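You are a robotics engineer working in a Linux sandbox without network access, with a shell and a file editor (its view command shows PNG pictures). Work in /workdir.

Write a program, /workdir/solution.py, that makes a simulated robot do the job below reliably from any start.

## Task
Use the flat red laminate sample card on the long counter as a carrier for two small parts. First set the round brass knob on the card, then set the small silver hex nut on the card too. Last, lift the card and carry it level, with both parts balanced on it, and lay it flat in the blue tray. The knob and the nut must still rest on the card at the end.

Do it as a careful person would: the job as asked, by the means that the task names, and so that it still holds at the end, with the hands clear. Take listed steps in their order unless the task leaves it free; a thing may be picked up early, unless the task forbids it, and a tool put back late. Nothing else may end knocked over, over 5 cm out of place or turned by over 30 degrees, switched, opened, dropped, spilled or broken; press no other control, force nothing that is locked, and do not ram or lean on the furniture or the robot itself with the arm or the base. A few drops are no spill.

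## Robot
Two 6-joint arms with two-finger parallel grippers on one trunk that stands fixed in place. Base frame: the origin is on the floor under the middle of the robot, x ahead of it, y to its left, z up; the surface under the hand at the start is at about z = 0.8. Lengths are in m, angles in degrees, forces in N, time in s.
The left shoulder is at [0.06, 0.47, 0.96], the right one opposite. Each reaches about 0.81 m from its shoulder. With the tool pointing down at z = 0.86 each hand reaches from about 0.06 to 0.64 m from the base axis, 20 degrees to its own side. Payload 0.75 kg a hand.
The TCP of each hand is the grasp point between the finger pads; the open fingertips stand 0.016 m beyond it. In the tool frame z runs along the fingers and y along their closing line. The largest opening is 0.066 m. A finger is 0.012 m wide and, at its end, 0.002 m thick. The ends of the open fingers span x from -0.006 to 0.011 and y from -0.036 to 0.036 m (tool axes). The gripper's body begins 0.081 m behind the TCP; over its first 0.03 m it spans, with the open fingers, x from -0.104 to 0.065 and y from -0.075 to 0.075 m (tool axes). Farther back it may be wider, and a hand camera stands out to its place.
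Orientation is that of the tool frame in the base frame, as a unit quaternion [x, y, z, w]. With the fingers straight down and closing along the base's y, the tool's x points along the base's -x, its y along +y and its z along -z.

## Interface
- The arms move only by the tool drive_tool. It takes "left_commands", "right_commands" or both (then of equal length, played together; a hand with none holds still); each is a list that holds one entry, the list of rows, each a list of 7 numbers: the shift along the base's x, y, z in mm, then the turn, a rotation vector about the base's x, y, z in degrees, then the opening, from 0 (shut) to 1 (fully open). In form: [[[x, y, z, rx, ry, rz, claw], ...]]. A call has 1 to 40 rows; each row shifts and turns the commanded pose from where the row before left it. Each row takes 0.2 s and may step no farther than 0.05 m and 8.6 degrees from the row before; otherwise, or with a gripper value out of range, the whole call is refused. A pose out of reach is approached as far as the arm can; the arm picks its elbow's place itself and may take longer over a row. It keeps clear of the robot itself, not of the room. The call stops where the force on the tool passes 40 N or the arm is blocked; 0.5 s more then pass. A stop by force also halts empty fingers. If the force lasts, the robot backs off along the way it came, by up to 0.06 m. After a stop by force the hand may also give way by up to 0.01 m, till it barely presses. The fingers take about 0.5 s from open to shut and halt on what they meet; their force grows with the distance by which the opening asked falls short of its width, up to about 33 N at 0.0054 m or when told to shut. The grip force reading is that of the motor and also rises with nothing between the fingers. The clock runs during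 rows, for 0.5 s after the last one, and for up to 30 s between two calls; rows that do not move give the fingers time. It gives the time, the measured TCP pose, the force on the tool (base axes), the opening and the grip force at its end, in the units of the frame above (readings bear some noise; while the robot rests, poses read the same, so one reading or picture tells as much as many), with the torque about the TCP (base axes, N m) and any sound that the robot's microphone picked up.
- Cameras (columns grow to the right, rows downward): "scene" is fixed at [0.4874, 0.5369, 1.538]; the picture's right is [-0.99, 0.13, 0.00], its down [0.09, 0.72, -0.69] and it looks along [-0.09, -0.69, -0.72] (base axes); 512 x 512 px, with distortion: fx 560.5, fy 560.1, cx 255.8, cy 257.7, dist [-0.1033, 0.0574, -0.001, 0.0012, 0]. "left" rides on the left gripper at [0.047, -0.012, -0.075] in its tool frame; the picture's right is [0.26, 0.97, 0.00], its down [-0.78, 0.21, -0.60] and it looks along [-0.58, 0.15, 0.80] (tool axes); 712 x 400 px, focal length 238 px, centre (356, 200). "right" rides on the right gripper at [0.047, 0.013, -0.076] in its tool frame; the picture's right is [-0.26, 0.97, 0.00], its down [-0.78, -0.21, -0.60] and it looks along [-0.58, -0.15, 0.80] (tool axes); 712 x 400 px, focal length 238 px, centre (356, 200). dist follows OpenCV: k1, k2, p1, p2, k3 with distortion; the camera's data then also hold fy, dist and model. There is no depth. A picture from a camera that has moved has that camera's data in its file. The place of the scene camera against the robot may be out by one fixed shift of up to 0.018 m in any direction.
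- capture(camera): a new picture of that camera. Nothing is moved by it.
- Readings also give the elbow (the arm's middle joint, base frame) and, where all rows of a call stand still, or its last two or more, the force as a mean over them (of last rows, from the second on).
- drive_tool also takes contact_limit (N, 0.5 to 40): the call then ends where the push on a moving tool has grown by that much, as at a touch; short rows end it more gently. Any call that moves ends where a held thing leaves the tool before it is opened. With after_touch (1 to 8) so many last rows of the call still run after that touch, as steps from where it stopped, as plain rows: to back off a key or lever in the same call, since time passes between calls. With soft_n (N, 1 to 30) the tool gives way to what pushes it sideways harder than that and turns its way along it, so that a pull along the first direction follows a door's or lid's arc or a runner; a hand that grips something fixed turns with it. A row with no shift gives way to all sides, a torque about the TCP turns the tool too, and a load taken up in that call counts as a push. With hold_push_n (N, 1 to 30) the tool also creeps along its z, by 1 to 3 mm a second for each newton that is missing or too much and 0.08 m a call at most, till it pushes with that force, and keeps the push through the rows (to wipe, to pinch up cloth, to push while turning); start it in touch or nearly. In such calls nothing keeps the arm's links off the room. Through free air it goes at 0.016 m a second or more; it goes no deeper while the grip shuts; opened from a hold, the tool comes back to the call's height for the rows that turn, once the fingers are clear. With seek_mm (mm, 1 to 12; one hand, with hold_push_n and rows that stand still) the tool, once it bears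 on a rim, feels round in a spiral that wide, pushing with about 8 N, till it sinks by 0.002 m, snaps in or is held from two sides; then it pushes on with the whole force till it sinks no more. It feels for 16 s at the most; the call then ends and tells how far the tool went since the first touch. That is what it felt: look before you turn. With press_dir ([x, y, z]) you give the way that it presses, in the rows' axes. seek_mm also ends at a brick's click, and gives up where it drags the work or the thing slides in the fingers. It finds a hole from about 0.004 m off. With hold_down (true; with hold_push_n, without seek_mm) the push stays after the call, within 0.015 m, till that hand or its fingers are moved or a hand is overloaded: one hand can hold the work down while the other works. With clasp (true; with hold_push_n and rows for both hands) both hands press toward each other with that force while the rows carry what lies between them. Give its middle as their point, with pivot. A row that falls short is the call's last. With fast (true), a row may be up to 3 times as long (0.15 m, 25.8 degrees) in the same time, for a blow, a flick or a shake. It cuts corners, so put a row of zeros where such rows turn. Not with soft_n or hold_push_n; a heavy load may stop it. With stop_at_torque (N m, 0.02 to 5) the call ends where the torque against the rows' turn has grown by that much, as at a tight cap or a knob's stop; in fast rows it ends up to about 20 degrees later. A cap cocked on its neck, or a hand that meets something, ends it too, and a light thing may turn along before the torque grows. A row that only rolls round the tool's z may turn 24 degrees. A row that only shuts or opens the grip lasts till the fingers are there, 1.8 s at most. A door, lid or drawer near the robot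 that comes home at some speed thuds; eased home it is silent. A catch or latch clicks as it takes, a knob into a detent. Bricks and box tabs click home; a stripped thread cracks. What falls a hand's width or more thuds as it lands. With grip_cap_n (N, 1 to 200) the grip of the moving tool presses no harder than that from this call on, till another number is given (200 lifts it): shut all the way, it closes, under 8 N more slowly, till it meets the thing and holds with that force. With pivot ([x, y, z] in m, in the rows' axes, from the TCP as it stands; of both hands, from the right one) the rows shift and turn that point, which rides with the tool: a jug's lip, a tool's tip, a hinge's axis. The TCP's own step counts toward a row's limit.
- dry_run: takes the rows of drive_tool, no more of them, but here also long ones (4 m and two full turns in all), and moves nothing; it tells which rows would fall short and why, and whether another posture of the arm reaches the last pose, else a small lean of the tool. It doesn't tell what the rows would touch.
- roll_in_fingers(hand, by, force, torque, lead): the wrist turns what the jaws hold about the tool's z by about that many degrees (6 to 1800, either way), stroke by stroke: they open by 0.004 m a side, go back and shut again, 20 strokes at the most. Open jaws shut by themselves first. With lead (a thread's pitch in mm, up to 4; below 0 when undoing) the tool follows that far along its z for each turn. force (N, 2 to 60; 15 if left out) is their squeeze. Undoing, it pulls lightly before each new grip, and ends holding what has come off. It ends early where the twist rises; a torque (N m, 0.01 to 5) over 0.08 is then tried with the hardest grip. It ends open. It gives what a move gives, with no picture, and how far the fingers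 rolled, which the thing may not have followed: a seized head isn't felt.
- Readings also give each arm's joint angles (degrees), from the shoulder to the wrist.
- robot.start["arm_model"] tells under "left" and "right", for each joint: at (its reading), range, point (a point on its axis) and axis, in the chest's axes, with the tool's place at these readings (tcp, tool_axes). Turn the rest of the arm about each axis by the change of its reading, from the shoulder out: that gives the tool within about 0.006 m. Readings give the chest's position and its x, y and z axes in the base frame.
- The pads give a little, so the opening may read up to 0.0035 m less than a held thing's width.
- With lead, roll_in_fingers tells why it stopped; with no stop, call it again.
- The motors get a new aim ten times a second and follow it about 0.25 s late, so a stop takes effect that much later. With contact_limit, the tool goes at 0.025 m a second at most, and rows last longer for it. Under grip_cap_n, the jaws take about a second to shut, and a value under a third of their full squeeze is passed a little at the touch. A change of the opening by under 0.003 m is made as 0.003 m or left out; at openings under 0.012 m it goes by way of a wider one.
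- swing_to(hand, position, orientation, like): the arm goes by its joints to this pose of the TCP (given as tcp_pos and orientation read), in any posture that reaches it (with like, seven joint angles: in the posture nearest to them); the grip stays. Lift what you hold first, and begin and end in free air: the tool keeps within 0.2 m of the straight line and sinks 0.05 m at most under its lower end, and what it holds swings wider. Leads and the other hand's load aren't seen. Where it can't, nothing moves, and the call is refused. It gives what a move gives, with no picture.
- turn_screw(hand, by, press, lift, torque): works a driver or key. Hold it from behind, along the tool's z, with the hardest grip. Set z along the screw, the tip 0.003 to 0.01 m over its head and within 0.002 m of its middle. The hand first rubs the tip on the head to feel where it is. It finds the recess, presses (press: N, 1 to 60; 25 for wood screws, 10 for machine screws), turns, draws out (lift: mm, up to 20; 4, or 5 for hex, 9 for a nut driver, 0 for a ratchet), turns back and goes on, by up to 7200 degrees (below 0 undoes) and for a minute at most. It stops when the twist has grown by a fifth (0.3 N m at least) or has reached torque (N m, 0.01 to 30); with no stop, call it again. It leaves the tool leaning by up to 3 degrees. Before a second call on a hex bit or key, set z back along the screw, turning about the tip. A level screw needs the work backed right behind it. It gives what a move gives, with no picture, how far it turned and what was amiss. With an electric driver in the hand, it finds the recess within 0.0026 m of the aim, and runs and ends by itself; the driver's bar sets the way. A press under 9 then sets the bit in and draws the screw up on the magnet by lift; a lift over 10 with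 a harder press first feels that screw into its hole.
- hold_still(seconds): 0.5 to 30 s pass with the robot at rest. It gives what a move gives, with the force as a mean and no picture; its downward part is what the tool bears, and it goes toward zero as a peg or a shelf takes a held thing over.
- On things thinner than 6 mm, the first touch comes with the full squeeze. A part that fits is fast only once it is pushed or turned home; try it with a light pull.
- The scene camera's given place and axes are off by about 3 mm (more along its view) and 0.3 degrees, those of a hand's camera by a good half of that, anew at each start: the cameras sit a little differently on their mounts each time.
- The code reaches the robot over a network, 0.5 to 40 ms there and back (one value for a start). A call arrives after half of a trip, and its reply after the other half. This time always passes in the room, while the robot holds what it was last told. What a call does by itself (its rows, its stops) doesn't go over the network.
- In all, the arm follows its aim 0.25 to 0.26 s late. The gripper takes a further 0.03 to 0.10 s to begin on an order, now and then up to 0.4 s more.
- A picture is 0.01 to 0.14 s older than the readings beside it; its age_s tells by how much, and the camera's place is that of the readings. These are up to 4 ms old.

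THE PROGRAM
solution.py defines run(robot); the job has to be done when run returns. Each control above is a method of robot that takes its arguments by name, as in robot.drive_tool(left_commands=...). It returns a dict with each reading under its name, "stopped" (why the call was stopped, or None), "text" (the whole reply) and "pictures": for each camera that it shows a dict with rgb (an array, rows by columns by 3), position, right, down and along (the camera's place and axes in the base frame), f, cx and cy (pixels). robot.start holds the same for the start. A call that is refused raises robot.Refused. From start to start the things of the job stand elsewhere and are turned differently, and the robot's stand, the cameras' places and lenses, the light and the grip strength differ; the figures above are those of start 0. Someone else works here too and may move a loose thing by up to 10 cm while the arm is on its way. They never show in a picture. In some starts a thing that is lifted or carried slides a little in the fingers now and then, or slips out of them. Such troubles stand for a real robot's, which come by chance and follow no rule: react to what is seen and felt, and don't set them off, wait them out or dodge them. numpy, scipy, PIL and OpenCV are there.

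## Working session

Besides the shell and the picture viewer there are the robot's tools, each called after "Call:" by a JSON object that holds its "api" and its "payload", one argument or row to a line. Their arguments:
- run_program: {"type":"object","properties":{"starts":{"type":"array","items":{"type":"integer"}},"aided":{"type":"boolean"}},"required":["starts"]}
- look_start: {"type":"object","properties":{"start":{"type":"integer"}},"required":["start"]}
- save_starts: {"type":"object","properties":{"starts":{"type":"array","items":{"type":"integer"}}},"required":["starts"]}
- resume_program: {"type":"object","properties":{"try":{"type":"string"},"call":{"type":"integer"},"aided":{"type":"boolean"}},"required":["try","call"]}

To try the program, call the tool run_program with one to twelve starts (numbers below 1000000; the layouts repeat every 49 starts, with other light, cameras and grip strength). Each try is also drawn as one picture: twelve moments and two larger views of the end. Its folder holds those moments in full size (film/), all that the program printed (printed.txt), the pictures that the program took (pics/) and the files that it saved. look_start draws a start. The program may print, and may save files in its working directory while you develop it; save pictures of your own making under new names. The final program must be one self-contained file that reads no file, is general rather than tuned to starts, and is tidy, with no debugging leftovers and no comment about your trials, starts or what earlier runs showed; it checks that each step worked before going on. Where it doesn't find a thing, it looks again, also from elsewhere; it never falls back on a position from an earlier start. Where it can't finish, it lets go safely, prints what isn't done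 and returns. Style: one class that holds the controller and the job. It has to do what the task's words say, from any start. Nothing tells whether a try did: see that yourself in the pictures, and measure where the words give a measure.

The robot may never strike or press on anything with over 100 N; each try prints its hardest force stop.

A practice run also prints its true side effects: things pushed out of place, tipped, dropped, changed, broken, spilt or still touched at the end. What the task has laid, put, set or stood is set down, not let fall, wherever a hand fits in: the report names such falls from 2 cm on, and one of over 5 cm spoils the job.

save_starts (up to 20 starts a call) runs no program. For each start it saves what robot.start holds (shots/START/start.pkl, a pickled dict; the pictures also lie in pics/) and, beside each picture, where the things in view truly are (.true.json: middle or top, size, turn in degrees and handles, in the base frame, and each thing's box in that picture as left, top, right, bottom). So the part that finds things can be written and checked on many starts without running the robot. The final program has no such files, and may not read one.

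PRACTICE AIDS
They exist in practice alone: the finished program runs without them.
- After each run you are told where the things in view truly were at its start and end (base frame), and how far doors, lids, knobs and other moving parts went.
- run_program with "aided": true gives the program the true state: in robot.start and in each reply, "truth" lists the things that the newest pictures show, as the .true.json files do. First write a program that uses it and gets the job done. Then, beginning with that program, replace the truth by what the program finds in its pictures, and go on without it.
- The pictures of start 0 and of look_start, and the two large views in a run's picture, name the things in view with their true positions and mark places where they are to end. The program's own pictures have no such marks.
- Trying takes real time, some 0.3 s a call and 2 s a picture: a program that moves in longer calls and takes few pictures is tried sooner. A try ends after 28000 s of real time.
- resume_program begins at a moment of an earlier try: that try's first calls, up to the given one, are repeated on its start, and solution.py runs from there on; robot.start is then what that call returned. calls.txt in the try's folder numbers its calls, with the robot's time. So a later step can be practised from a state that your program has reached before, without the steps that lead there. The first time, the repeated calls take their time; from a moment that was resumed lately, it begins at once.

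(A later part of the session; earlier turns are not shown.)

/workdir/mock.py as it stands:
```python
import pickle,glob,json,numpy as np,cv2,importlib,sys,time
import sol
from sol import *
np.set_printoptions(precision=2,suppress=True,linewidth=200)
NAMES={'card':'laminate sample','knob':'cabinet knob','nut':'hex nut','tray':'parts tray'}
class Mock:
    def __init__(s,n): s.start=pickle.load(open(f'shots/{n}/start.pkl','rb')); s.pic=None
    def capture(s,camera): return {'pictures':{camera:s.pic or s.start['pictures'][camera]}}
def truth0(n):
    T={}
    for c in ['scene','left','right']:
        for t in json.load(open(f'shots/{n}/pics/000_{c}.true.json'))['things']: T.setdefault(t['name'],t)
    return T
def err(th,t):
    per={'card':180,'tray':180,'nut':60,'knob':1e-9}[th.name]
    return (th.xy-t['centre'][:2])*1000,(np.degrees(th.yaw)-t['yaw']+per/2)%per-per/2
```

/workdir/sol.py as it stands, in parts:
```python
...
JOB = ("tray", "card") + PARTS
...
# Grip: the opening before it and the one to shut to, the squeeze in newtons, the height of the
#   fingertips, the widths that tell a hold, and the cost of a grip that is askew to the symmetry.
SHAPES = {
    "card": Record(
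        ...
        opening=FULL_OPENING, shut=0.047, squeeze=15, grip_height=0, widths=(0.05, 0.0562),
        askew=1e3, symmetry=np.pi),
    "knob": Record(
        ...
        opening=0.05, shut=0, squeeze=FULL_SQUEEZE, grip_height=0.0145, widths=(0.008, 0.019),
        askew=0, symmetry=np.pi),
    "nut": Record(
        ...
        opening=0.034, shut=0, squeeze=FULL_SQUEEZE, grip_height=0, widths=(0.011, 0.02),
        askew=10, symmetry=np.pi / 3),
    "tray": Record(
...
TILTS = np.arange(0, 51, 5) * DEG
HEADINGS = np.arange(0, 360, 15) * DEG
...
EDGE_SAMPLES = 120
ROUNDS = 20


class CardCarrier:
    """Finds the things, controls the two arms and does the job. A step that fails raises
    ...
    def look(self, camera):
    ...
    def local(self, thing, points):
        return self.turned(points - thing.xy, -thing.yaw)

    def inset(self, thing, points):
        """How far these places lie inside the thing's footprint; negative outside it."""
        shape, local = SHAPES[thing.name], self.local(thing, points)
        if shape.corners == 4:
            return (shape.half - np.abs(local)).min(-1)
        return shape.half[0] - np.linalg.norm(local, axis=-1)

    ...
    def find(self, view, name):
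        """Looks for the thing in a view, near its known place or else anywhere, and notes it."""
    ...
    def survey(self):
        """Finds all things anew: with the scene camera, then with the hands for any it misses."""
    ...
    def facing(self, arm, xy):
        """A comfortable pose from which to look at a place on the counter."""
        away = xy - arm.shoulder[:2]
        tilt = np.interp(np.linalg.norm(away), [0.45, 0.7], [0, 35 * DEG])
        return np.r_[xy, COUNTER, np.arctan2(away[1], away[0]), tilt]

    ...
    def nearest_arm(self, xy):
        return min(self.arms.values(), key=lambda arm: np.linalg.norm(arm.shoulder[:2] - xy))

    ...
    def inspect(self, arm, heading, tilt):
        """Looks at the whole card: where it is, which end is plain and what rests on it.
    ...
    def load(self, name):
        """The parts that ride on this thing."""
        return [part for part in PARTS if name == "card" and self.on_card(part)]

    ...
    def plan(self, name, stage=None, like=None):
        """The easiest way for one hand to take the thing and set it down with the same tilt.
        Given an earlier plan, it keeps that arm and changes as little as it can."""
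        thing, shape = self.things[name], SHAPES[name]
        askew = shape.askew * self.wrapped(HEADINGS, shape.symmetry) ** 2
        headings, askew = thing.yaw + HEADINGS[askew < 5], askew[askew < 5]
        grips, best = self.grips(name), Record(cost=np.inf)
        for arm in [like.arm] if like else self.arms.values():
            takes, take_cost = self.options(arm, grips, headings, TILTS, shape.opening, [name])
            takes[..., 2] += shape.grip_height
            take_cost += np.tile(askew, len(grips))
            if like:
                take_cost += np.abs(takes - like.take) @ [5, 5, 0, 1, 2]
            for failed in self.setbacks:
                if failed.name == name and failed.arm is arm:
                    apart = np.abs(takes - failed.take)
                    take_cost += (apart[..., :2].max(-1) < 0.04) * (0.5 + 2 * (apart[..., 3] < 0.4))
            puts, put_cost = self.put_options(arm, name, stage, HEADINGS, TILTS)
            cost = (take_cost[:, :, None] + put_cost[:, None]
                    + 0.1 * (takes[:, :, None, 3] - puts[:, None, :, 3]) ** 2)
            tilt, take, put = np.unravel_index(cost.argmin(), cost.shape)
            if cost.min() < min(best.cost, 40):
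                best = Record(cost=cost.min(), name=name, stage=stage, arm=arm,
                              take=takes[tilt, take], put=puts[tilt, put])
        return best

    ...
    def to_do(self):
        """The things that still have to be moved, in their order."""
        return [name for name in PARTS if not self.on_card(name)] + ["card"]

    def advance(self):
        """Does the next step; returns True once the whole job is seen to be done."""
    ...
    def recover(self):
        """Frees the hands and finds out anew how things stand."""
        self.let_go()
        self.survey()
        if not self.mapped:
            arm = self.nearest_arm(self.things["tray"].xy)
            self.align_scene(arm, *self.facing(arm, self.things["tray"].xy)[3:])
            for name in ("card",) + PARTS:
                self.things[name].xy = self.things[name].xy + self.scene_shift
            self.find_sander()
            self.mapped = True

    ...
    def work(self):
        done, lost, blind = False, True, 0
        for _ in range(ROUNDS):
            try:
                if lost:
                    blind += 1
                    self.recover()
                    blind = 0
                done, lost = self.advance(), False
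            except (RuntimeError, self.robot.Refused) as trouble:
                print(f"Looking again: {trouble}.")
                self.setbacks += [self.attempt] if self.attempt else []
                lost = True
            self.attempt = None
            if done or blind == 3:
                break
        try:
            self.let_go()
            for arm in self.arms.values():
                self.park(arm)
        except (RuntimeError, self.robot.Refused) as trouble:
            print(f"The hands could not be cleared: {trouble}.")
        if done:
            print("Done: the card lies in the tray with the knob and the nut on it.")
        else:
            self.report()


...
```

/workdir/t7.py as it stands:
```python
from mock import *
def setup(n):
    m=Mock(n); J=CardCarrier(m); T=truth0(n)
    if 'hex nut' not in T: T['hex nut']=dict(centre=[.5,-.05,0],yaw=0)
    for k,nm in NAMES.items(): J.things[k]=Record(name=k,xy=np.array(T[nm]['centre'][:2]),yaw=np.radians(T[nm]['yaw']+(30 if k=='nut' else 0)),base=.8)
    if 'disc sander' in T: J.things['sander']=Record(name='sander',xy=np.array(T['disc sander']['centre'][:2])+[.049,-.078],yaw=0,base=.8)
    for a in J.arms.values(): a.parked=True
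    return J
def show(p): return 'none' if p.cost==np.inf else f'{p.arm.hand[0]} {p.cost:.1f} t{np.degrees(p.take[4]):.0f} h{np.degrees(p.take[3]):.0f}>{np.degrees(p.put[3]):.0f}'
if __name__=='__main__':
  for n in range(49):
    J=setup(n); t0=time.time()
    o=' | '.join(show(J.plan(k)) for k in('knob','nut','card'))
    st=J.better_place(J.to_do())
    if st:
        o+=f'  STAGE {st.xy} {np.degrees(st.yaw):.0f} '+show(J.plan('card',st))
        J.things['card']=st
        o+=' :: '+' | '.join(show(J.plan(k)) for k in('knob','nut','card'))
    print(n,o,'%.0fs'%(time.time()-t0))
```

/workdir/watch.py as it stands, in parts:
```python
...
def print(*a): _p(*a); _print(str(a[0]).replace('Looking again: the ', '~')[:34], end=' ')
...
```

View /workdir/m.png

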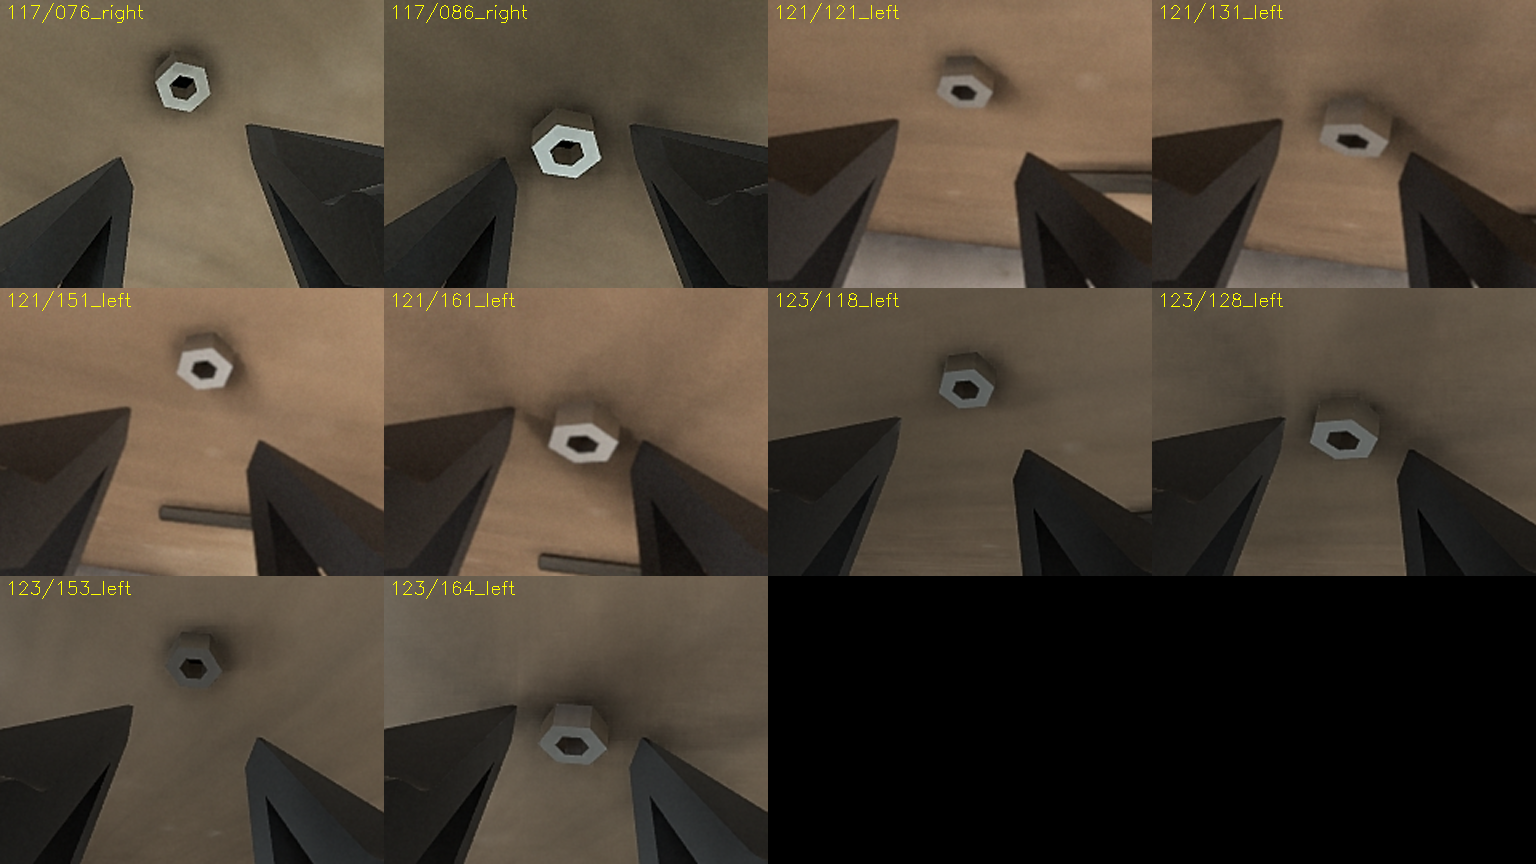

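```bash
cd /workdir; cat > nutgrip.py <<'EOF'
import pickle,sys,glob,numpy as np
from scipy.spatial.transform import Rotation as R
np.set_printoptions(precision=1,suppress=True,linewidth=200)
rows=[]
for d in sorted(sum([glob.glob(a) for a in sys.argv[1:]],[])):
    try: s,l=pickle.load(open(d+'/log.pkl','rb'))
    except Exception: continue
    T=None;mv=None;prev=None
    for e in l:
        k,n,args,r=e
        if k=='move': mv=r; continue
        if k=='cap':
            T=r['T'].get('hex nut'); continue
        h='left' if 'left_commands' in args else 'right'
        rw=np.array(args[h+'_commands'][0])
        t=[t for t in r.get('truth',[]) if t['name']=='hex nut']
        if rw[-1,6]==0 and abs(rw[0,6]*66-34)<.1 and T and t and mv is not None:
            hd,tl=mv['pose'][3:]; dd=(np.array(t[0]['centre'])-T['centre'])*1000
            c,sn=np.cos(hd),np.sin(hd)
            yaw0=(T['yaw']-np.degrees(hd)+30)%60-30; yaw1=(t[0]['yaw']-np.degrees(hd)+30)%60-30
            rows.append((d[5:].replace('start',''),h[0],np.degrees(tl),c*dd[0]+sn*dd[1],-sn*dd[0]+c*dd[1],dd[2],yaw0,yaw1,t[0]['tilt'],r[h+'_width']*1000,r[h+'_finger_force'],r[h+'_ft_force'][2]))
rows.sort(key=lambda r:r[2])
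for r in rows: print('%-7s %s t%2.0f d[%4.0f %3.0f %2.0f] y%3.0f>%3.0f tilt%3d w%.1f f%.0f Fz%.0f'%r)
EOF
python nutgrip.py 'runs/01[5-9]*' 'runs/022*' | paste - - 
```

```text
017_13  r t 0 d[   0   0  0] y 29> 29 tilt  0 w16.8 f28 Fz0	017_22  r t 0 d[  -0  -1 -1] y-28>-28 tilt 13 w16.9 f33 Fz-0
017_5   r t 0 d[   1   2  1] y 29> 27 tilt  1 w16.8 f30 Fz1	016_90  l t 5 d[  -0  -1  1] y-29> 30 tilt  0 w16.9 f26 Fz0
017_7   r t10 d[  -0  -2  1] y-29>-28 tilt  0 w16.7 f31 Fz0	018_48  r t10 d[   1  -1  1] y-22>-22 tilt  0 w16.8 f29 Fz0
016_19  r t15 d[   0  -2  1] y 28> 28 tilt  0 w16.8 f33 Fz0	017_16  r t15 d[   0   0  1] y 27> 27 tilt  0 w16.8 f25 Fz-0
017_20  r t15 d[   0  -3  1] y-26>-26 tilt  0 w16.9 f23 Fz-1	018_19  r t15 d[  -1  -1  1] y 27> 27 tilt  0 w17.0 f30 Fz-1
022_117 r t15 d[  -0   2  1] y 28> 28 tilt  0 w16.9 f29 Fz-1	016_48  r t20 d[   0  -3  1] y 29> 29 tilt  0 w16.8 f33 Fz-0
016_94  r t20 d[   3   1  1] y-29>  3 tilt  0 w14.6 f30 Fz-0	016_41  l t25 d[   0   2  1] y-29> 30 tilt  0 w16.6 f33 Fz-1
017_3   r t25 d[   1  -2  1] y 29>-30 tilt  0 w17.0 f24 Fz0	017_4   r t25 d[   1  -3  1] y 28> 28 tilt  0 w16.7 f30 Fz-0
019_19  r t25 d[  -0  -1  1] y 29> 29 tilt  0 w16.8 f33 Fz0	022_110 r t25 d[   1   1  1] y 30> 30 tilt  0 w16.7 f32 Fz1
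022_112 l t25 d[  -0   4  1] y 28> 25 tilt  2 w16.7 f32 Fz0	016_37  l t30 d[  -0  -1  1] y-29>-29 tilt  0 w16.8 f33 Fz-1
017_13  r t30 d[   0   1  1] y-28>-28 tilt  1 w16.8 f28 Fz-1	017_5   l t30 d[  -1   3  1] y-29>-29 tilt  0 w16.8 f30 Fz-1
017_8   r t30 d[   0   0  1] y 29> 29 tilt  0 w16.8 f30 Fz-0	018_37  l t30 d[   0   1  1] y-29>-29 tilt  0 w16.8 f29 Fz1
018_5   l t30 d[   0   1  1] y-29>-29 tilt  0 w16.6 f30 Fz-0	019_37  l t30 d[   0   3  1] y-28>-28 tilt  0 w16.8 f33 Fz0
019_5   l t30 d[   0   1  1] y-29>-29 tilt  0 w16.9 f30 Fz1	022_100 r t30 d[   0   0  1] y 30> 30 tilt  0 w16.8 f25 Fz0
022_123 l t30 d[  -1   1  1] y 29> 29 tilt  0 w16.7 f30 Fz-0	016_38  r t35 d[   0   0  2] y-30>-30 tilt  0 w16.8 f33 Fz-1
016_59  l t35 d[   0   0  1] y 29> 29 tilt  0 w16.7 f31 Fz-0	016_87  r t35 d[   0   0  1] y 29> 30 tilt  0 w16.8 f30 Fz1
017_22  l t35 d[   0   4  1] y 29> 28 tilt  0 w16.4 f34 Fz0	018_10  l t35 d[   1   1  1] y-30>-29 tilt  0 w16.9 f30 Fz-0
018_38  r t35 d[   1  -1  2] y 30>-29 tilt  0 w16.8 f30 Fz1	018_59  l t35 d[   1  -1  1] y-30>-30 tilt  0 w16.9 f31 Fz0
018_87  r t35 d[   0   0  1] y 29> 30 tilt  0 w16.8 f30 Fz0	019_38  r t35 d[  -1  -1  1] y 30> 30 tilt  0 w16.8 f30 Fz0
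019_59  l t35 d[   0   0  1] y-30>-29 tilt  0 w16.9 f28 Fz0	016_17  l t40 d[  -2  -1  1] y-14>  2 tilt  0 w14.7 f28 Fz1
016_40  l t40 d[  -1  -3  1] y 29> 28 tilt  0 w16.8 f33 Fz0	016_43  l t40 d[   0   1  1] y-30>-30 tilt  0 w16.8 f33 Fz0
017_11  r t40 d[ -20   2  0] y-30>-17 tilt  0 w0.0 f19 Fz-1	017_11  r t40 d[  -2  -2  1] y 15> -2 tilt  0 w14.6 f21 Fz0
017_14  l t40 d[   0   2  1] y 17>  1 tilt  0 w14.6 f30 Fz-0	017_26  r t40 d[   0   0  1] y-28>-28 tilt  0 w16.8 f33 Fz0
022_110 r t40 d[  -0  -1  2] y-29>-29 tilt  0 w16.7 f33 Fz0	022_121 l t40 d[   0   1  1] y-29>-29 tilt  0 w16.6 f31 Fz0
022_108 l t45 d[   0   0  1] y 29> 29 tilt  0 w16.8 f33 Fz-1	
```

```bash
cd /workdir; python - <<'EOF'
import pickle,glob,cv2,numpy as np
ims=[]
for f in sorted(glob.glob('runs/019*/shots.pkl')):
    for tag,held,hand,n,rgb,mask,tr in pickle.load(open(f,'rb')):
        if held=='nut' and tag=='grip':
            i=cv2.resize(rgb[110:200,296:416,::-1],None,fx=4,fy=4,interpolation=cv2.INTER_CUBIC); i=np.uint8(np.clip((i/255.)**0.7*255,0,255)); cv2.putText(i,f[5:16]+tr[-8:],(5,18),0,.6,(0,255,255),1); ims.append(i)
ims+=[np.zeros_like(ims[0])]*3
cv2.imwrite('m.png',np.vstack([np.hstack(ims[k:k+3]) for k in (0,3)]))
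import json
print([t for t in json.load(open('shots/0/pics/000_scene.true.json'))['things'] if t['name']=='hex nut'])
EOF
```

```text
[{'name': 'hex nut', 'centre': [0.626, 0.072, 0.803], 'size': [0.018, 0.016, 0.007], 'yaw': -150.0, 'tilt': 0, 'foot_top_z': [0.8, 0.807], 'box': [113, 376, 126, 389]}]
```

View /workdir/m.png

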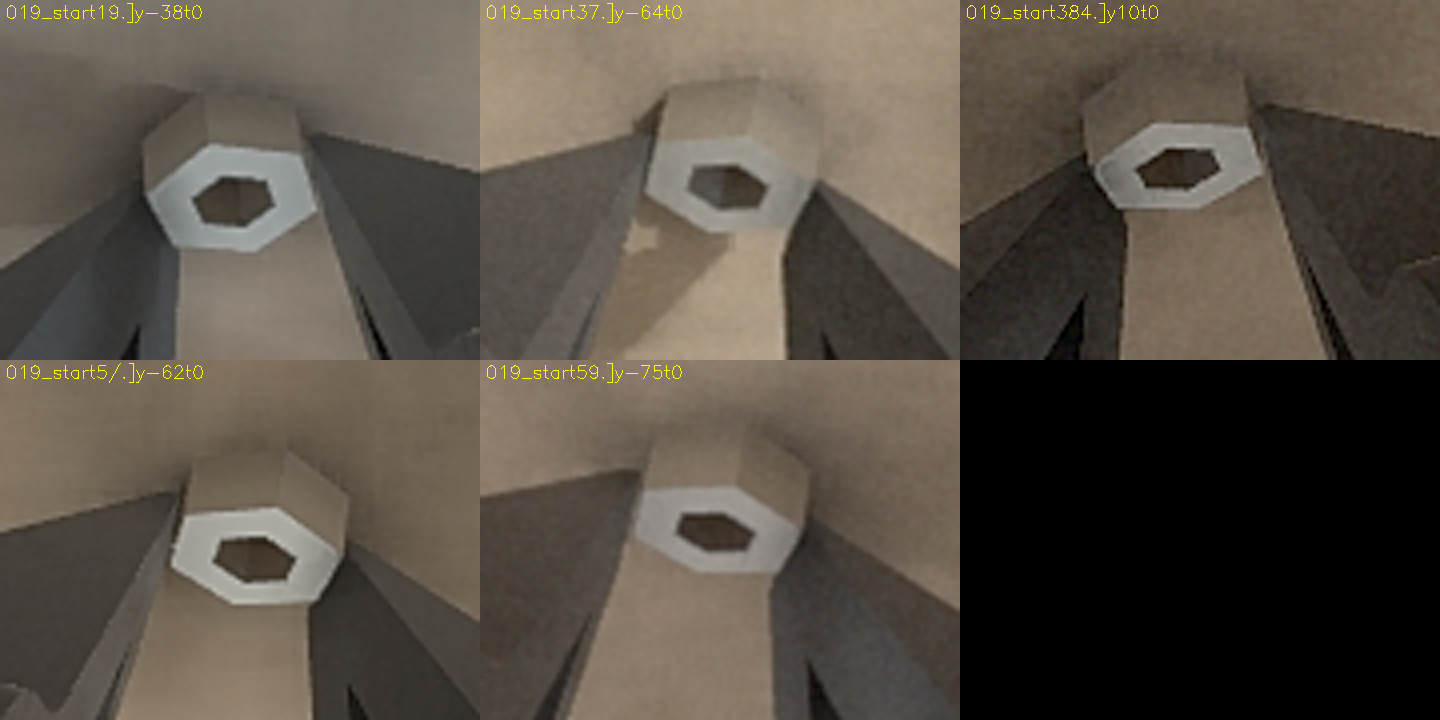

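```bash
cd /workdir; cat > replay.py <<'EOF'
import json,cv2,numpy as np,pickle
from mock import *
def pic(path):
    d=json.load(open(path+'.json')); d['rgb']=cv2.imread(path+'.png')[...,::-1].copy(); return d
def robot_for(run,n0=0):
    m=Mock(n0)
    for c in ('scene','left','right'):
        p=pic(f'{run}/pics/000_{c}')
        if c=='scene': m.start['pictures'][c]=p
    return m
EOF
cat runs/021_start117/pics/094_scene.json; python - <<'EOF'
import sys; sys.path.insert(0,'/workdir')
import os; os.chdir('/workdir')
from replay import *
run='runs/021_start117'
m=robot_for(run); J=CardCarrier(m)
m.pic=pic(run+'/pics/094_scene'); v=J.look('scene')
for n in JOB:
    t=J.find(v,n); print(n,t)
print(J.to_do(), J.local(J.things['card'],J.things['knob'].xy))
for p in ('knob','nut'): print(J.plan(p).cost)
t=J.find(v,'knob'); print(t, J.local(J.things['card'],J.things['knob'].xy))
im=np.uint8(v.rgb[230:350,230:350,::-1]).copy(); mk=np.dstack([v.masks[k][230:350,230:350]*255 for k in('counter','knob','card')]).astype(np.uint8)
cv2.imwrite('m.png',cv2.resize(np.hstack([im,mk]),None,fx=5,fy=5,interpolation=cv2.INTER_NEAREST))
EOF
```

```text
{"position": [0.3036, 0.6091, 1.3747], "right": [-0.9991, -0.0414, 0.0], "down": [-0.023, 0.555, -0.8315], "along": [0.0344, -0.8308, -0.5555], "f": 605.8, "cx": 255.8, "cy": 257.7, "fy": 605.3, "dist": [-0.1033, 0.0574, -0.001, 0.0012, 0], "model": "radial", "age_s": 0.043}tray namespace(name='tray', xy=array([ 0.4 , -0.38]), base=0.8, score=np.float64(1.7567838430404663), yaw=np.float64(0.9527573493424524))
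card namespace(name='card', xy=array([ 0.31, -0.14]), base=0.8, score=np.float64(1.3231453895568848), yaw=np.float64(2.6772120806877022))
knob namespace(name='knob', xy=array([ 0.29, -0.15]), base=0.806, score=np.float64(1.2967591285705566), yaw=0)
nut namespace(name='nut', xy=array([ 0.48, -0.09]), base=0.8, score=np.float64(1.166661262512207), yaw=0)
['knob', 'nut', 'card'] [0.01 0.01]
inf
0.23062052284556747
namespace(name='knob', xy=array([ 0.29, -0.15]), base=0.806, score=np.float64(1.2687309994628313), yaw=0) [0.01 0.01]
```

View /workdir/m.png

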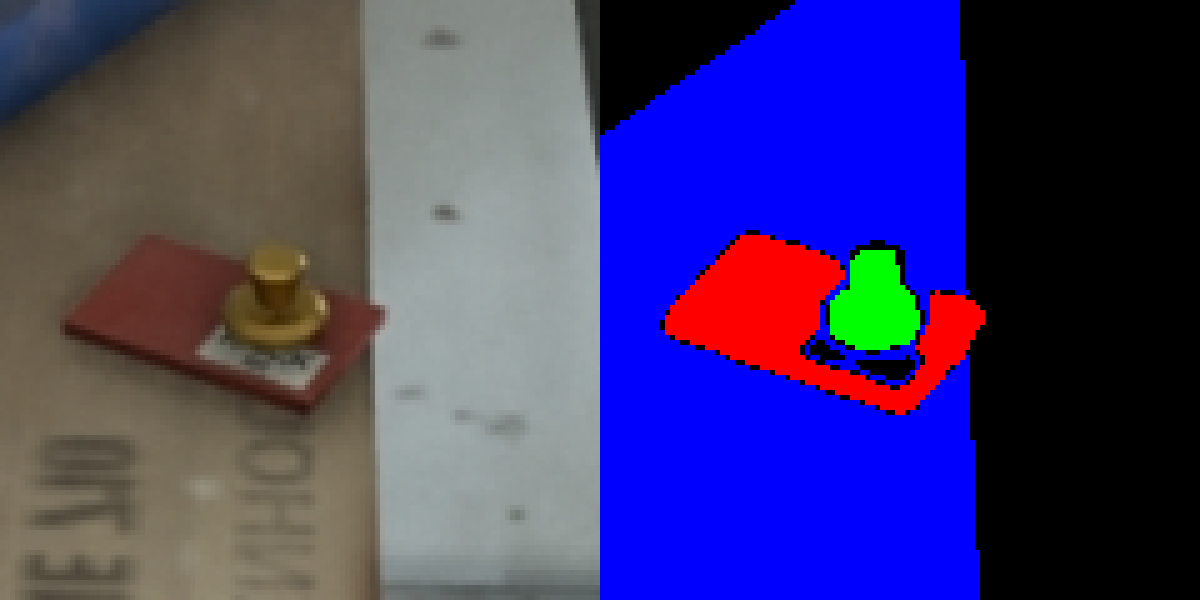

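View /workdir/runs/021_start112/film.png

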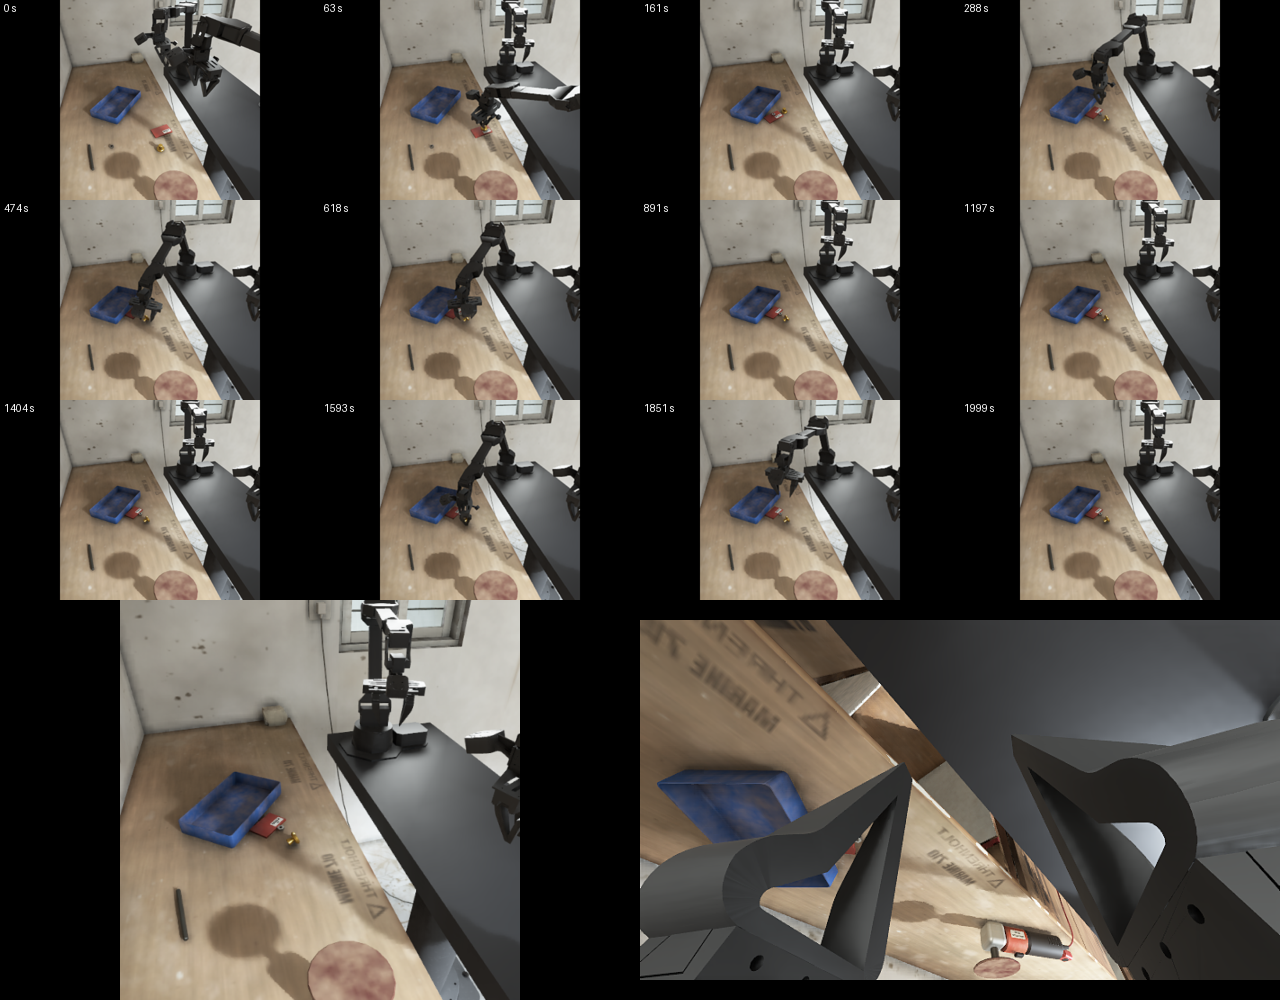

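```bash
cd /workdir; ls runs/021_start112/pics/*.png | xargs -n1 basename | head -70 | tr '\n' ' '; ls runs/021_start112/pics/*.png | wc -l
```

```text
000_left.png 000_right.png 000_scene.png 004_scene.png 007_right.png 009_scene.png 011_left.png 016_left.png 022_left.png 025_left.png 039_left.png 044_left.png 064_left.png 070_left.png 072_left.png 075_left.png 077_left.png 087_left.png 092_left.png 1011_right.png 1028_right.png 1046_right.png 1063_right.png 1080_right.png 1098_right.png 110_right.png 1115_right.png 112_scene.png 1132_right.png 1136_scene.png 1140_right.png 1145_right.png 1147_right.png 1149_right.png 115_right.png 1166_right.png 117_right.png 1183_scene.png 1187_right.png 1189_right.png 1194_right.png 1196_right.png 1211_right.png 1228_right.png 1245_right.png 1263_right.png 127_right.png 1280_right.png 1297_right.png 130_scene.png 1314_right.png 1332_right.png 1336_scene.png 1340_right.png 1342_right.png 1347_right.png 1349_right.png 1351_right.png 1353_right.png 1368_right.png 1384_right.png 138_scene.png 1400_right.png 1403_right.png 1419_right.png 142_right.png 1435_right.png 1439_scene.png 1443_right.png 1448_right.png 201xargs: basename: terminated by signal 13
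```

```bash
cd /workdir; python - <<'EOF'
s=open('sol.py').read()
def rep(a,b,n=1):
    global s
    assert s.count(a)==n,(a,s.count(a))
    s=s.replace(a,b)
rep('''#   fingertips, the widths that tell a hold, and the cost of a grip that is askew to the symmetry.
''','''#   fingertips, the widths that tell a hold, the hand's turn against the outline at which the
#   thing seats between the pads, the symmetry of that turn, and the cost of being askew to it.
''')
rep('askew=1e3, symmetry=np.pi)','seat=0, symmetry=np.pi, askew=1e3)')
rep('askew=0, symmetry=np.pi)','seat=0, symmetry=np.pi, askew=0)')
rep('askew=10, symmetry=np.pi / 3)','seat=np.pi / 6, symmetry=np.pi / 3, askew=20)')
rep('''        headings, askew = thing.yaw + HEADINGS[askew < 5], askew[askew < 5]
''','''        headings, askew = thing.yaw + shape.seat + HEADINGS[askew < 5], askew[askew < 5]
        ignored = [name] + ["card"] * int(self.inset(self.things["card"], thing.xy) > 0)
''')
rep('headings, TILTS, shape.opening, [name])','headings, TILTS, shape.opening, ignored)')
rep('''        self.survey()
        if not self.mapped:
''','''        self.survey()
        if self.mapped:
            arm = self.nearest_arm(self.things["card"].xy)
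            self.inspect(arm, *self.facing(arm, self.things["card"].xy)[3:])
        else:
''')
rep('''        done, lost, blind = False, True, 0
        for _ in range(ROUNDS):
            try:
                if lost:
                    blind += 1
                    self.recover()
                    blind = 0
                done, lost = self.advance(), False
            except (RuntimeError, self.robot.Refused) as trouble:
                print(f"Looking again: {trouble}.")
                self.setbacks += [self.attempt] if self.attempt else []
                lost = True
            self.attempt = None
            if done or blind == 3:
                break
''','''        done, failures = False, 0
        for _ in range(ROUNDS):
            try:
                if failures or not self.mapped:
                    self.recover()
                done, failures = self.advance(), 0
            except (RuntimeError, self.robot.Refused) as trouble:
                print(f"Looking again: {trouble}.")
                self.setbacks += [self.attempt] if self.attempt else []
                failures += 1
            self.attempt = None
            if done or failures == FAILURES_IN_A_ROW:
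                break
''')
rep('ROUNDS = 20\n','ROUNDS, FAILURES_IN_A_ROW = 30, 6\n')
open('sol.py','w').write(s)
EOF
sed -i "s/T\[nm\]\['yaw'\]+(30 if k=='nut' else 0)/T[nm]['yaw']+(30 if k=='nut' else 0)/" t7.py; python t7.py > t7_v7.txt; grep -c none t7_v7.txt; python - <<'EOF'
import re
a=[re.findall(r'[lr] (\d+\.\d) t',l)[1] for l in open('/workdir/t7_v6.txt')]; b=[re.findall(r'[lr] (\d+\.\d) t',l)[1] for l in open('/workdir/t7_v7.txt')]
print([(i,x,y) for i,(x,y) in enumerate(zip(a,b)) if float(y)>2.5])
print([i for i,l in enumerate(open('/workdir/t7_v7.txt')) if 'STAGE' in l])
EOF
cat sol.py dev.py > solution.py
```

```text
1
[(2, '7.3', '4.6'), (9, '4.8', '5.2'), (11, '2.2', '3.4'), (12, '2.9', '5.6'), (26, '2.3', '2.7'), (35, '4.0', '5.1'), (40, '3.9', '4.0'), (41, '2.5', '2.6'), (43, '2.6', '4.0'), (47, '2.5', '3.9')]
[9, 15, 18, 23, 25, 33, 35, 37, 40, 41, 48]
```

Call:
{"api": "run_program", "payload": {
  "starts": [124,125,126,127,128,129,130,131,132,133,134,135],
  "aided": true
}}

```text
start 124: the program ran to its end; ended at 366 s after 227 calls; force stops 0; side effects: knob tipped; nut tipped; nut doesn't lie flat; picture: runs/023_start124/film.png
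truly, at the start (base frame, m): cabinet knob middle [0.444, 0.091, 0.813], turned 154.0 degrees; laminate sample middle [0.375, -0.009, 0.803], turned 3.0 degrees; hex nut middle [0.63, -0.067, 0.803], turned -71.0 degrees; parts tray middle [0.388, -0.199, 0.82], turned 3.0 degrees; disc sander switch middle [0.376, 0.38, 0.871], slid to -0.0 (shut 0.0, open 0.012); disc sander middle [0.373, 0.386, 0.856], turned -58.0 degrees; masonry bit middle [0.67, 0.049, 0.805], turned -82.0 degrees
truly, at the end (base frame, m): cabinet knob middle [0.364, -0.049, 0.819], turned 64.0 degrees; laminate sample middle [0.379, -0.044, 0.803], turned 15.0 degrees; hex nut middle [0.351, -0.074, 0.814], turned -140.0 degrees; parts tray middle [0.388, -0.199, 0.82], turned 3.0 degrees; disc sander switch middle [0.376, 0.38, 0.871], slid to -0.0 (shut 0.0, open 0.012); disc sander middle [0.373, 0.386, 0.856], turned -58.0 degrees
truly, parts that move: disc sander switch slides from 0 (shut) to 12 (open) mm: -0 at the start, -0 to -0 on the way, -0 at the end
T knob ; T nut ; Looking again: the nut slipped out of the fingers.
T nut ; T card ;    STOP 148 stopped in row 6 (right hand): the held thing left the tool; the commanded pose is now the
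Looking again: the card slipped out of the fingers.
Looking again: the nut is nowhere to be seen.
Looking again: the nut is nowhere to be seen.
Looking again: the nut is nowhere to be seen.
Looking again: the nut is nowhere to be seen.
Looking again: the nut is nowhere to be seen.
Not done: the knob is not seen resting on the card.
Not done: the nut is not seen resting on the card.
Not done: the loaded card is not seen lying in the tray.

start 125: the program ran to its end; ended at 384 s after 273 calls; force stops 0; side effects: none; picture: runs/023_start125/film.png
truly, at the start (base frame, m): cabinet knob middle [0.508, 0.089, 0.813], turned 21.0 degrees; laminate sample middle [0.348, -0.006, 0.803], turned 161.0 degrees; hex nut middle [0.566, -0.004, 0.803], turned -4.0 degrees; parts tray middle [0.492, -0.233, 0.82], turned 72.0 degrees; chalk line reel middle [0.373, 0.695, 0.813], turned -80.0 degrees; disc sander switch middle [0.426, 0.43, 0.871], slid to -0.0 (shut 0.0, open 0.012); disc sander middle [0.423, 0.436, 0.856], turned -58.0 degrees
truly, at the end (base frame, m): cabinet knob middle [0.488, -0.231, 0.823], turned 45.0 degrees; laminate sample middle [0.504, -0.225, 0.807], turned -152.0 degrees; hex nut middle [0.528, -0.213, 0.813], turned -32.0 degrees; parts tray middle [0.497, -0.23, 0.82], turned 72.0 degrees; disc sander switch middle [0.426, 0.43, 0.871], slid to -0.0 (shut 0.0, open 0.012); disc sander middle [0.423, 0.436, 0.856], turned -58.0 degrees
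truly, parts that move: disc sander switch slides from 0 (shut) to 12 (open) mm: -0 at the start, -0 to -0 on the way, -0 at the end
T knob ; T nut ; T card ;    STOP 106 stopped in row 15 (right hand): the held thing left the tool; the commanded pose is now th
Looking again: the card slipped out of the fingers.
T card (stage); T knob ; T nut ; T card ; Done: the card lies in the tray with the knob and the nut on it.

start 126: the program ran to its end; ended at 174 s after 125 calls; force stops 0; side effects: none; picture: runs/023_start126/film.png
truly, at the start (base frame, m): cabinet knob middle [0.315, 0.064, 0.813], turned 7.0 degrees; laminate sample middle [0.352, -0.062, 0.803], turned -97.0 degrees; hex nut middle [0.465, 0.024, 0.803], turned 47.0 degrees; parts tray middle [0.518, -0.403, 0.82], turned -173.0 degrees; disc sander switch middle [0.376, 0.33, 0.871], slid to -0.0 (shut 0.0, open 0.012); disc sander middle [0.373, 0.336, 0.856], turned -58.0 degrees; masonry bit middle [0.67, -0.001, 0.805], turned -82.0 degrees
truly, at the end (base frame, m): cabinet knob middle [0.514, -0.413, 0.823], turned -25.0 degrees; laminate sample middle [0.524, -0.401, 0.807], turned -132.0 degrees; hex nut middle [0.541, -0.382, 0.813], turned -34.0 degrees; parts tray middle [0.518, -0.403, 0.82], turned -173.0 degrees; disc sander switch middle [0.376, 0.33, 0.871], slid to -0.0 (shut 0.0, open 0.012); disc sander middle [0.373, 0.336, 0.856], turned -58.0 degrees
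truly, parts that move: disc sander switch slides from 0 (shut) to 12 (open) mm: -0 at the start, -0 to -0 on the way, -0 at the end
T knob ; T nut ; T card ; Done: the card lies in the tray with the knob and the nut on it.

start 127: the program ran to its end; ended at 183 s after 125 calls; force stops 0; side effects: none; picture: runs/023_start127/film.png
truly, at the start (base frame, m): cabinet knob middle [0.436, 0.177, 0.813], turned 88.0 degrees; laminate sample middle [0.554, 0.107, 0.803], turned -142.0 degrees; hex nut middle [0.647, 0.084, 0.803], turned -49.0 degrees; parts tray middle [0.414, -0.167, 0.82], turned -166.0 degrees; disc sander switch middle [0.426, 0.53, 0.871], slid to -0.0 (shut 0.0, open 0.012); disc sander middle [0.423, 0.536, 0.856], turned -58.0 degrees
truly, at the end (base frame, m): cabinet knob middle [0.371, -0.176, 0.823], turned -7.0 degrees; laminate sample middle [0.374, -0.194, 0.807], turned 106.0 degrees; hex nut middle [0.384, -0.219, 0.813], turned 174.0 degrees; parts tray middle [0.415, -0.169, 0.82], turned -166.0 degrees
truly, parts that move: disc sander switch slides from 0 (shut) to 12 (open) mm: -0 at the start, -0 to -0 on the way, -0 at the end
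T knob ; T nut ; T card ; Done: the card lies in the tray with the knob and the nut on it.

start 128: the program ran to its end; ended at 164 s after 121 calls; force stops 0; side effects: none; picture: runs/023_start128/film.png
truly, at the start (base frame, m): cabinet knob middle [0.358, 0.087, 0.813], turned 56.0 degrees; laminate sample middle [0.397, -0.073, 0.803], turned 179.0 degrees; hex nut middle [0.476, 0.028, 0.803], turned 105.0 degrees; parts tray middle [0.563, -0.247, 0.82], turned 6.0 degrees; disc sander switch middle [0.376, 0.38, 0.871], slid to -0.0 (shut 0.0, open 0.012); disc sander middle [0.373, 0.386, 0.856], turned -58.0 degrees; masonry bit middle [0.67, 0.049, 0.805], turned -82.0 degrees
truly, at the end (base frame, m): cabinet knob middle [0.556, -0.246, 0.823], turned 96.0 degrees; laminate sample middle [0.572, -0.242, 0.807], turned -168.0 degrees; hex nut middle [0.597, -0.236, 0.813], turned 86.0 degrees; parts tray middle [0.564, -0.246, 0.82], turned 6.0 degrees; disc sander switch middle [0.376, 0.38, 0.871], slid to -0.0 (shut 0.0, open 0.012); disc sander middle [0.373, 0.386, 0.856], turned -58.0 degrees
truly, parts that move: disc sander switch slides from 0 (shut) to 12 (open) mm: -0 at the start, -0 to -0 on the way, -0 at the end
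T knob ; T nut ; T card ; Done: the card lies in the tray with the knob and the nut on it.

start 129: the program ran to its end; ended at 172 s after 127 calls; force stops 0; side effects: none; picture: runs/023_start129/film.png
truly, at the start (base frame, m): cabinet knob middle [0.369, 0.031, 0.813], turned 142.0 degrees; laminate sample middle [0.41, -0.133, 0.803], turned -53.0 degrees; hex nut middle [0.533, -0.041, 0.803], turned -43.0 degrees; parts tray middle [0.457, -0.35, 0.82], turned 82.0 degrees; masonry bit middle [0.67, 0.049, 0.805], turned -82.0 degrees; disc sander middle [0.373, 0.386, 0.856], turned -58.0 degrees
truly, at the end (base frame, m): cabinet knob middle [0.466, -0.355, 0.823], turned -149.0 degrees; laminate sample middle [0.447, -0.351, 0.807], turned -14.0 degrees; hex nut middle [0.421, -0.347, 0.813], turned -19.0 degrees; parts tray middle [0.458, -0.35, 0.82], turned 82.0 degrees; disc sander switch middle [0.376, 0.38, 0.871], slid to -0.0 (shut 0.0, open 0.012); disc sander middle [0.373, 0.386, 0.856], turned -58.0 degrees
truly, parts that move: disc sander switch slides from 0 (shut) to 12 (open) mm: -0 at the start, -0 to -0 on the way, -0 at the end
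T knob ; T nut ; T card ; Done: the card lies in the tray with the knob and the nut on it.

start 130: the program ran to its end; ended at 167 s after 122 calls; force stops 0; side effects: none; picture: runs/023_start130/film.png
truly, at the start (base frame, m): cabinet knob middle [0.33, -0.04, 0.813], turned 56.0 degrees; laminate sample middle [0.454, -0.02, 0.803], turned 113.0 degrees; hex nut middle [0.498, -0.126, 0.803], turned -62.0 degrees; parts tray middle [0.519, -0.299, 0.82], turned -137.0 degrees; disc sander switch middle [0.376, 0.38, 0.871], slid to -0.0 (shut 0.0, open 0.012); disc sander middle [0.373, 0.386, 0.856], turned -58.0 degrees; masonry bit middle [0.67, 0.049, 0.805], turned -82.0 degrees
truly, at the end (base frame, m): cabinet knob middle [0.522, -0.287, 0.823], turned 61.0 degrees; laminate sample middle [0.526, -0.303, 0.807], turned 118.0 degrees; hex nut middle [0.539, -0.323, 0.813], turned 18.0 degrees; parts tray middle [0.519, -0.299, 0.82], turned -137.0 degrees; disc sander switch middle [0.376, 0.38, 0.871], slid to -0.0 (shut 0.0, open 0.012); disc sander middle [0.373, 0.386, 0.856], turned -58.0 degrees
truly, parts that move: disc sander switch slides from 0 (shut) to 12 (open) mm: -0 at the start, -0 to -0 on the way, -0 at the end
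T knob ; T nut ; T card ; Done: the card lies in the tray with the knob and the nut on it.

start 131: the program ran to its end; ended at 281 s after 211 calls; force stops 0; side effects: none; picture: runs/023_start131/film.png
truly, at the start (base frame, m): cabinet knob middle [0.46, 0.148, 0.813], turned -59.0 degrees; laminate sample middle [0.571, -0.078, 0.803], turned -124.0 degrees; hex nut middle [0.487, -0.018, 0.803], turned 153.0 degrees; parts tray middle [0.455, -0.293, 0.82], turned -49.0 degrees; disc sander switch middle [0.376, 0.38, 0.871], slid to -0.0 (shut 0.0, open 0.012); disc sander middle [0.373, 0.386, 0.856], turned -58.0 degrees; masonry bit middle [0.67, 0.049, 0.805], turned -82.0 degrees
truly, at the end (base frame, m): cabinet knob middle [0.446, -0.297, 0.823], turned -42.0 degrees; laminate sample middle [0.459, -0.289, 0.807], turned -149.0 degrees; hex nut middle [0.477, -0.277, 0.813], turned 152.0 degrees; parts tray middle [0.455, -0.289, 0.82], turned -49.0 degrees; disc sander switch middle [0.376, 0.38, 0.871], slid to -0.0 (shut 0.0, open 0.012); disc sander middle [0.373, 0.386, 0.856], turned -58.0 degrees
truly, parts that move: disc sander switch slides from 0 (shut) to 12 (open) mm: -0 at the start, -0 to -0 on the way, -0 at the end
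T card (stage);    STOP 28 stopped in row 5 (right hand): the held thing left the tool; the commanded pose is now the
Looking again: the card slipped out of the fingers.
T card (stage);    STOP 54 stopped in row 8 (right hand): the held thing left the tool; the commanded pose is now the
Looking again: the card slipped out of the fingers.
T card (stage); T knob ; T nut ; T card ; Done: the card lies in the tray with the knob and the nut on it.

start 132: the program ran to its end; ended at 171 s after 126 calls; force stops 0; side effects: none; picture: runs/023_start132/film.png
truly, at the start (base frame, m): cabinet knob middle [0.4, 0.031, 0.813], turned -116.0 degrees; laminate sample middle [0.35, -0.068, 0.803], turned 158.0 degrees; hex nut middle [0.511, -0.089, 0.803], turned 93.0 degrees; parts tray middle [0.407, -0.36, 0.82], turned 100.0 degrees; disc sander switch middle [0.376, 0.38, 0.871], slid to -0.0 (shut 0.0, open 0.012); disc sander middle [0.373, 0.386, 0.856], turned -58.0 degrees
truly, at the end (base frame, m): cabinet knob middle [0.398, -0.363, 0.823], turned -91.0 degrees; laminate sample middle [0.413, -0.362, 0.807], turned 180.0 degrees; hex nut middle [0.437, -0.358, 0.813], turned 81.0 degrees; parts tray middle [0.409, -0.359, 0.82], turned 100.0 degrees; disc sander switch middle [0.376, 0.38, 0.871], slid to -0.0 (shut 0.0, open 0.012); disc sander middle [0.373, 0.386, 0.856], turned -58.0 degrees
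truly, parts that move: disc sander switch slides from 0 (shut) to 12 (open) mm: -0 at the start, -0 to -0 on the way, -0 at the end
T knob ; T nut ; T card ; Done: the card lies in the tray with the knob and the nut on it.

start 133: the program ran to its end; ended at 223 s after 154 calls; force stops 0; side effects: none; picture: runs/023_start133/film.png
truly, at the start (base frame, m): cabinet knob middle [0.362, 0.036, 0.813], turned -48.0 degrees; laminate sample middle [0.545, -0.076, 0.803], turned 55.0 degrees; hex nut middle [0.597, 0.018, 0.803], turned 74.0 degrees; parts tray middle [0.527, -0.298, 0.82], turned -9.0 degrees; disc sander middle [0.423, 0.386, 0.856], turned -58.0 degrees
truly, at the end (base frame, m): cabinet knob middle [0.538, -0.298, 0.823], turned -88.0 degrees; laminate sample middle [0.524, -0.305, 0.807], turned 30.0 degrees; hex nut middle [0.501, -0.317, 0.813], turned 91.0 degrees; parts tray middle [0.528, -0.298, 0.82], turned -9.0 degrees; disc sander switch middle [0.426, 0.38, 0.871], slid to -0.0 (shut 0.0, open 0.012); disc sander middle [0.423, 0.386, 0.856], turned -58.0 degrees
truly, parts that move: disc sander switch slides from 0 (shut) to 12 (open) mm: -0 at the start, -0 to -0 on the way, -0 at the end
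T knob ; T card (stage); T nut ; T card ; Done: the card lies in the tray with the knob and the nut on it.

start 134: the program ran to its end; ended at 181 s after 135 calls; force stops 0; side effects: none; picture: runs/023_start134/film.png
truly, at the start (base frame, m): cabinet knob middle [0.397, 0.124, 0.813], turned 24.0 degrees; laminate sample middle [0.365, 0.006, 0.803], turned 74.0 degrees; hex nut middle [0.491, -0.015, 0.803], turned -33.0 degrees; parts tray middle [0.579, -0.33, 0.82], turned -69.0 degrees; disc sander switch middle [0.426, 0.38, 0.871], slid to -0.0 (shut 0.0, open 0.012); disc sander middle [0.423, 0.386, 0.856], turned -58.0 degrees; masonry bit middle [0.72, 0.049, 0.805], turned -82.0 degrees
truly, at the end (base frame, m): cabinet knob middle [0.586, -0.327, 0.823], turned -22.0 degrees; laminate sample middle [0.574, -0.339, 0.807], turned 46.0 degrees; hex nut middle [0.553, -0.357, 0.813], turned -58.0 degrees; parts tray middle [0.58, -0.33, 0.82], turned -69.0 degrees; disc sander switch middle [0.426, 0.38, 0.871], slid to -0.0 (shut 0.0, open 0.012); disc sander middle [0.423, 0.386, 0.856], turned -58.0 degrees
truly, parts that move: disc sander switch slides from 0 (shut) to 12 (open) mm: -0 at the start, -0 to -0 on the way, -0 at the end
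T knob ; T nut ; T card ; Done: the card lies in the tray with the knob and the nut on it.

start 135: the program ran to its end; ended at 204 s after 151 calls; force stops 0; side effects: none; picture: runs/023_start135/film.png
truly, at the start (base frame, m): cabinet knob middle [0.375, 0.104, 0.813], turned 82.0 degrees; laminate sample middle [0.545, -0.019, 0.803], turned 97.0 degrees; hex nut middle [0.586, 0.077, 0.803], turned -64.0 degrees; parts tray middle [0.417, -0.229, 0.82], turned 164.0 degrees; disc sander switch middle [0.426, 0.43, 0.871], slid to -0.0 (shut 0.0, open 0.012); disc sander middle [0.423, 0.436, 0.856], turned -58.0 degrees
truly, at the end (base frame, m): cabinet knob middle [0.422, -0.232, 0.823], turned 50.0 degrees; laminate sample middle [0.416, -0.243, 0.807], turned 57.0 degrees; hex nut middle [0.41, -0.267, 0.813], turned -100.0 degrees; parts tray middle [0.417, -0.229, 0.82], turned 164.0 degrees; disc sander switch middle [0.426, 0.43, 0.871], slid to -0.0 (shut 0.0, open 0.012); disc sander middle [0.423, 0.436, 0.856], turned -58.0 degrees
truly, parts that move: disc sander switch slides from 0 (shut) to 12 (open) mm: -0 at the start, -0 to -0 on the way, -0 at the end
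T card (stage); T knob ; T nut ; T card ;    STOP 138 stopped in row 15 (right hand): the held thing left the tool; the commanded pose is now th
Looking again: the card slipped out of the fingers.
Done: the card lies in the tray with the knob and the nut on it.
```

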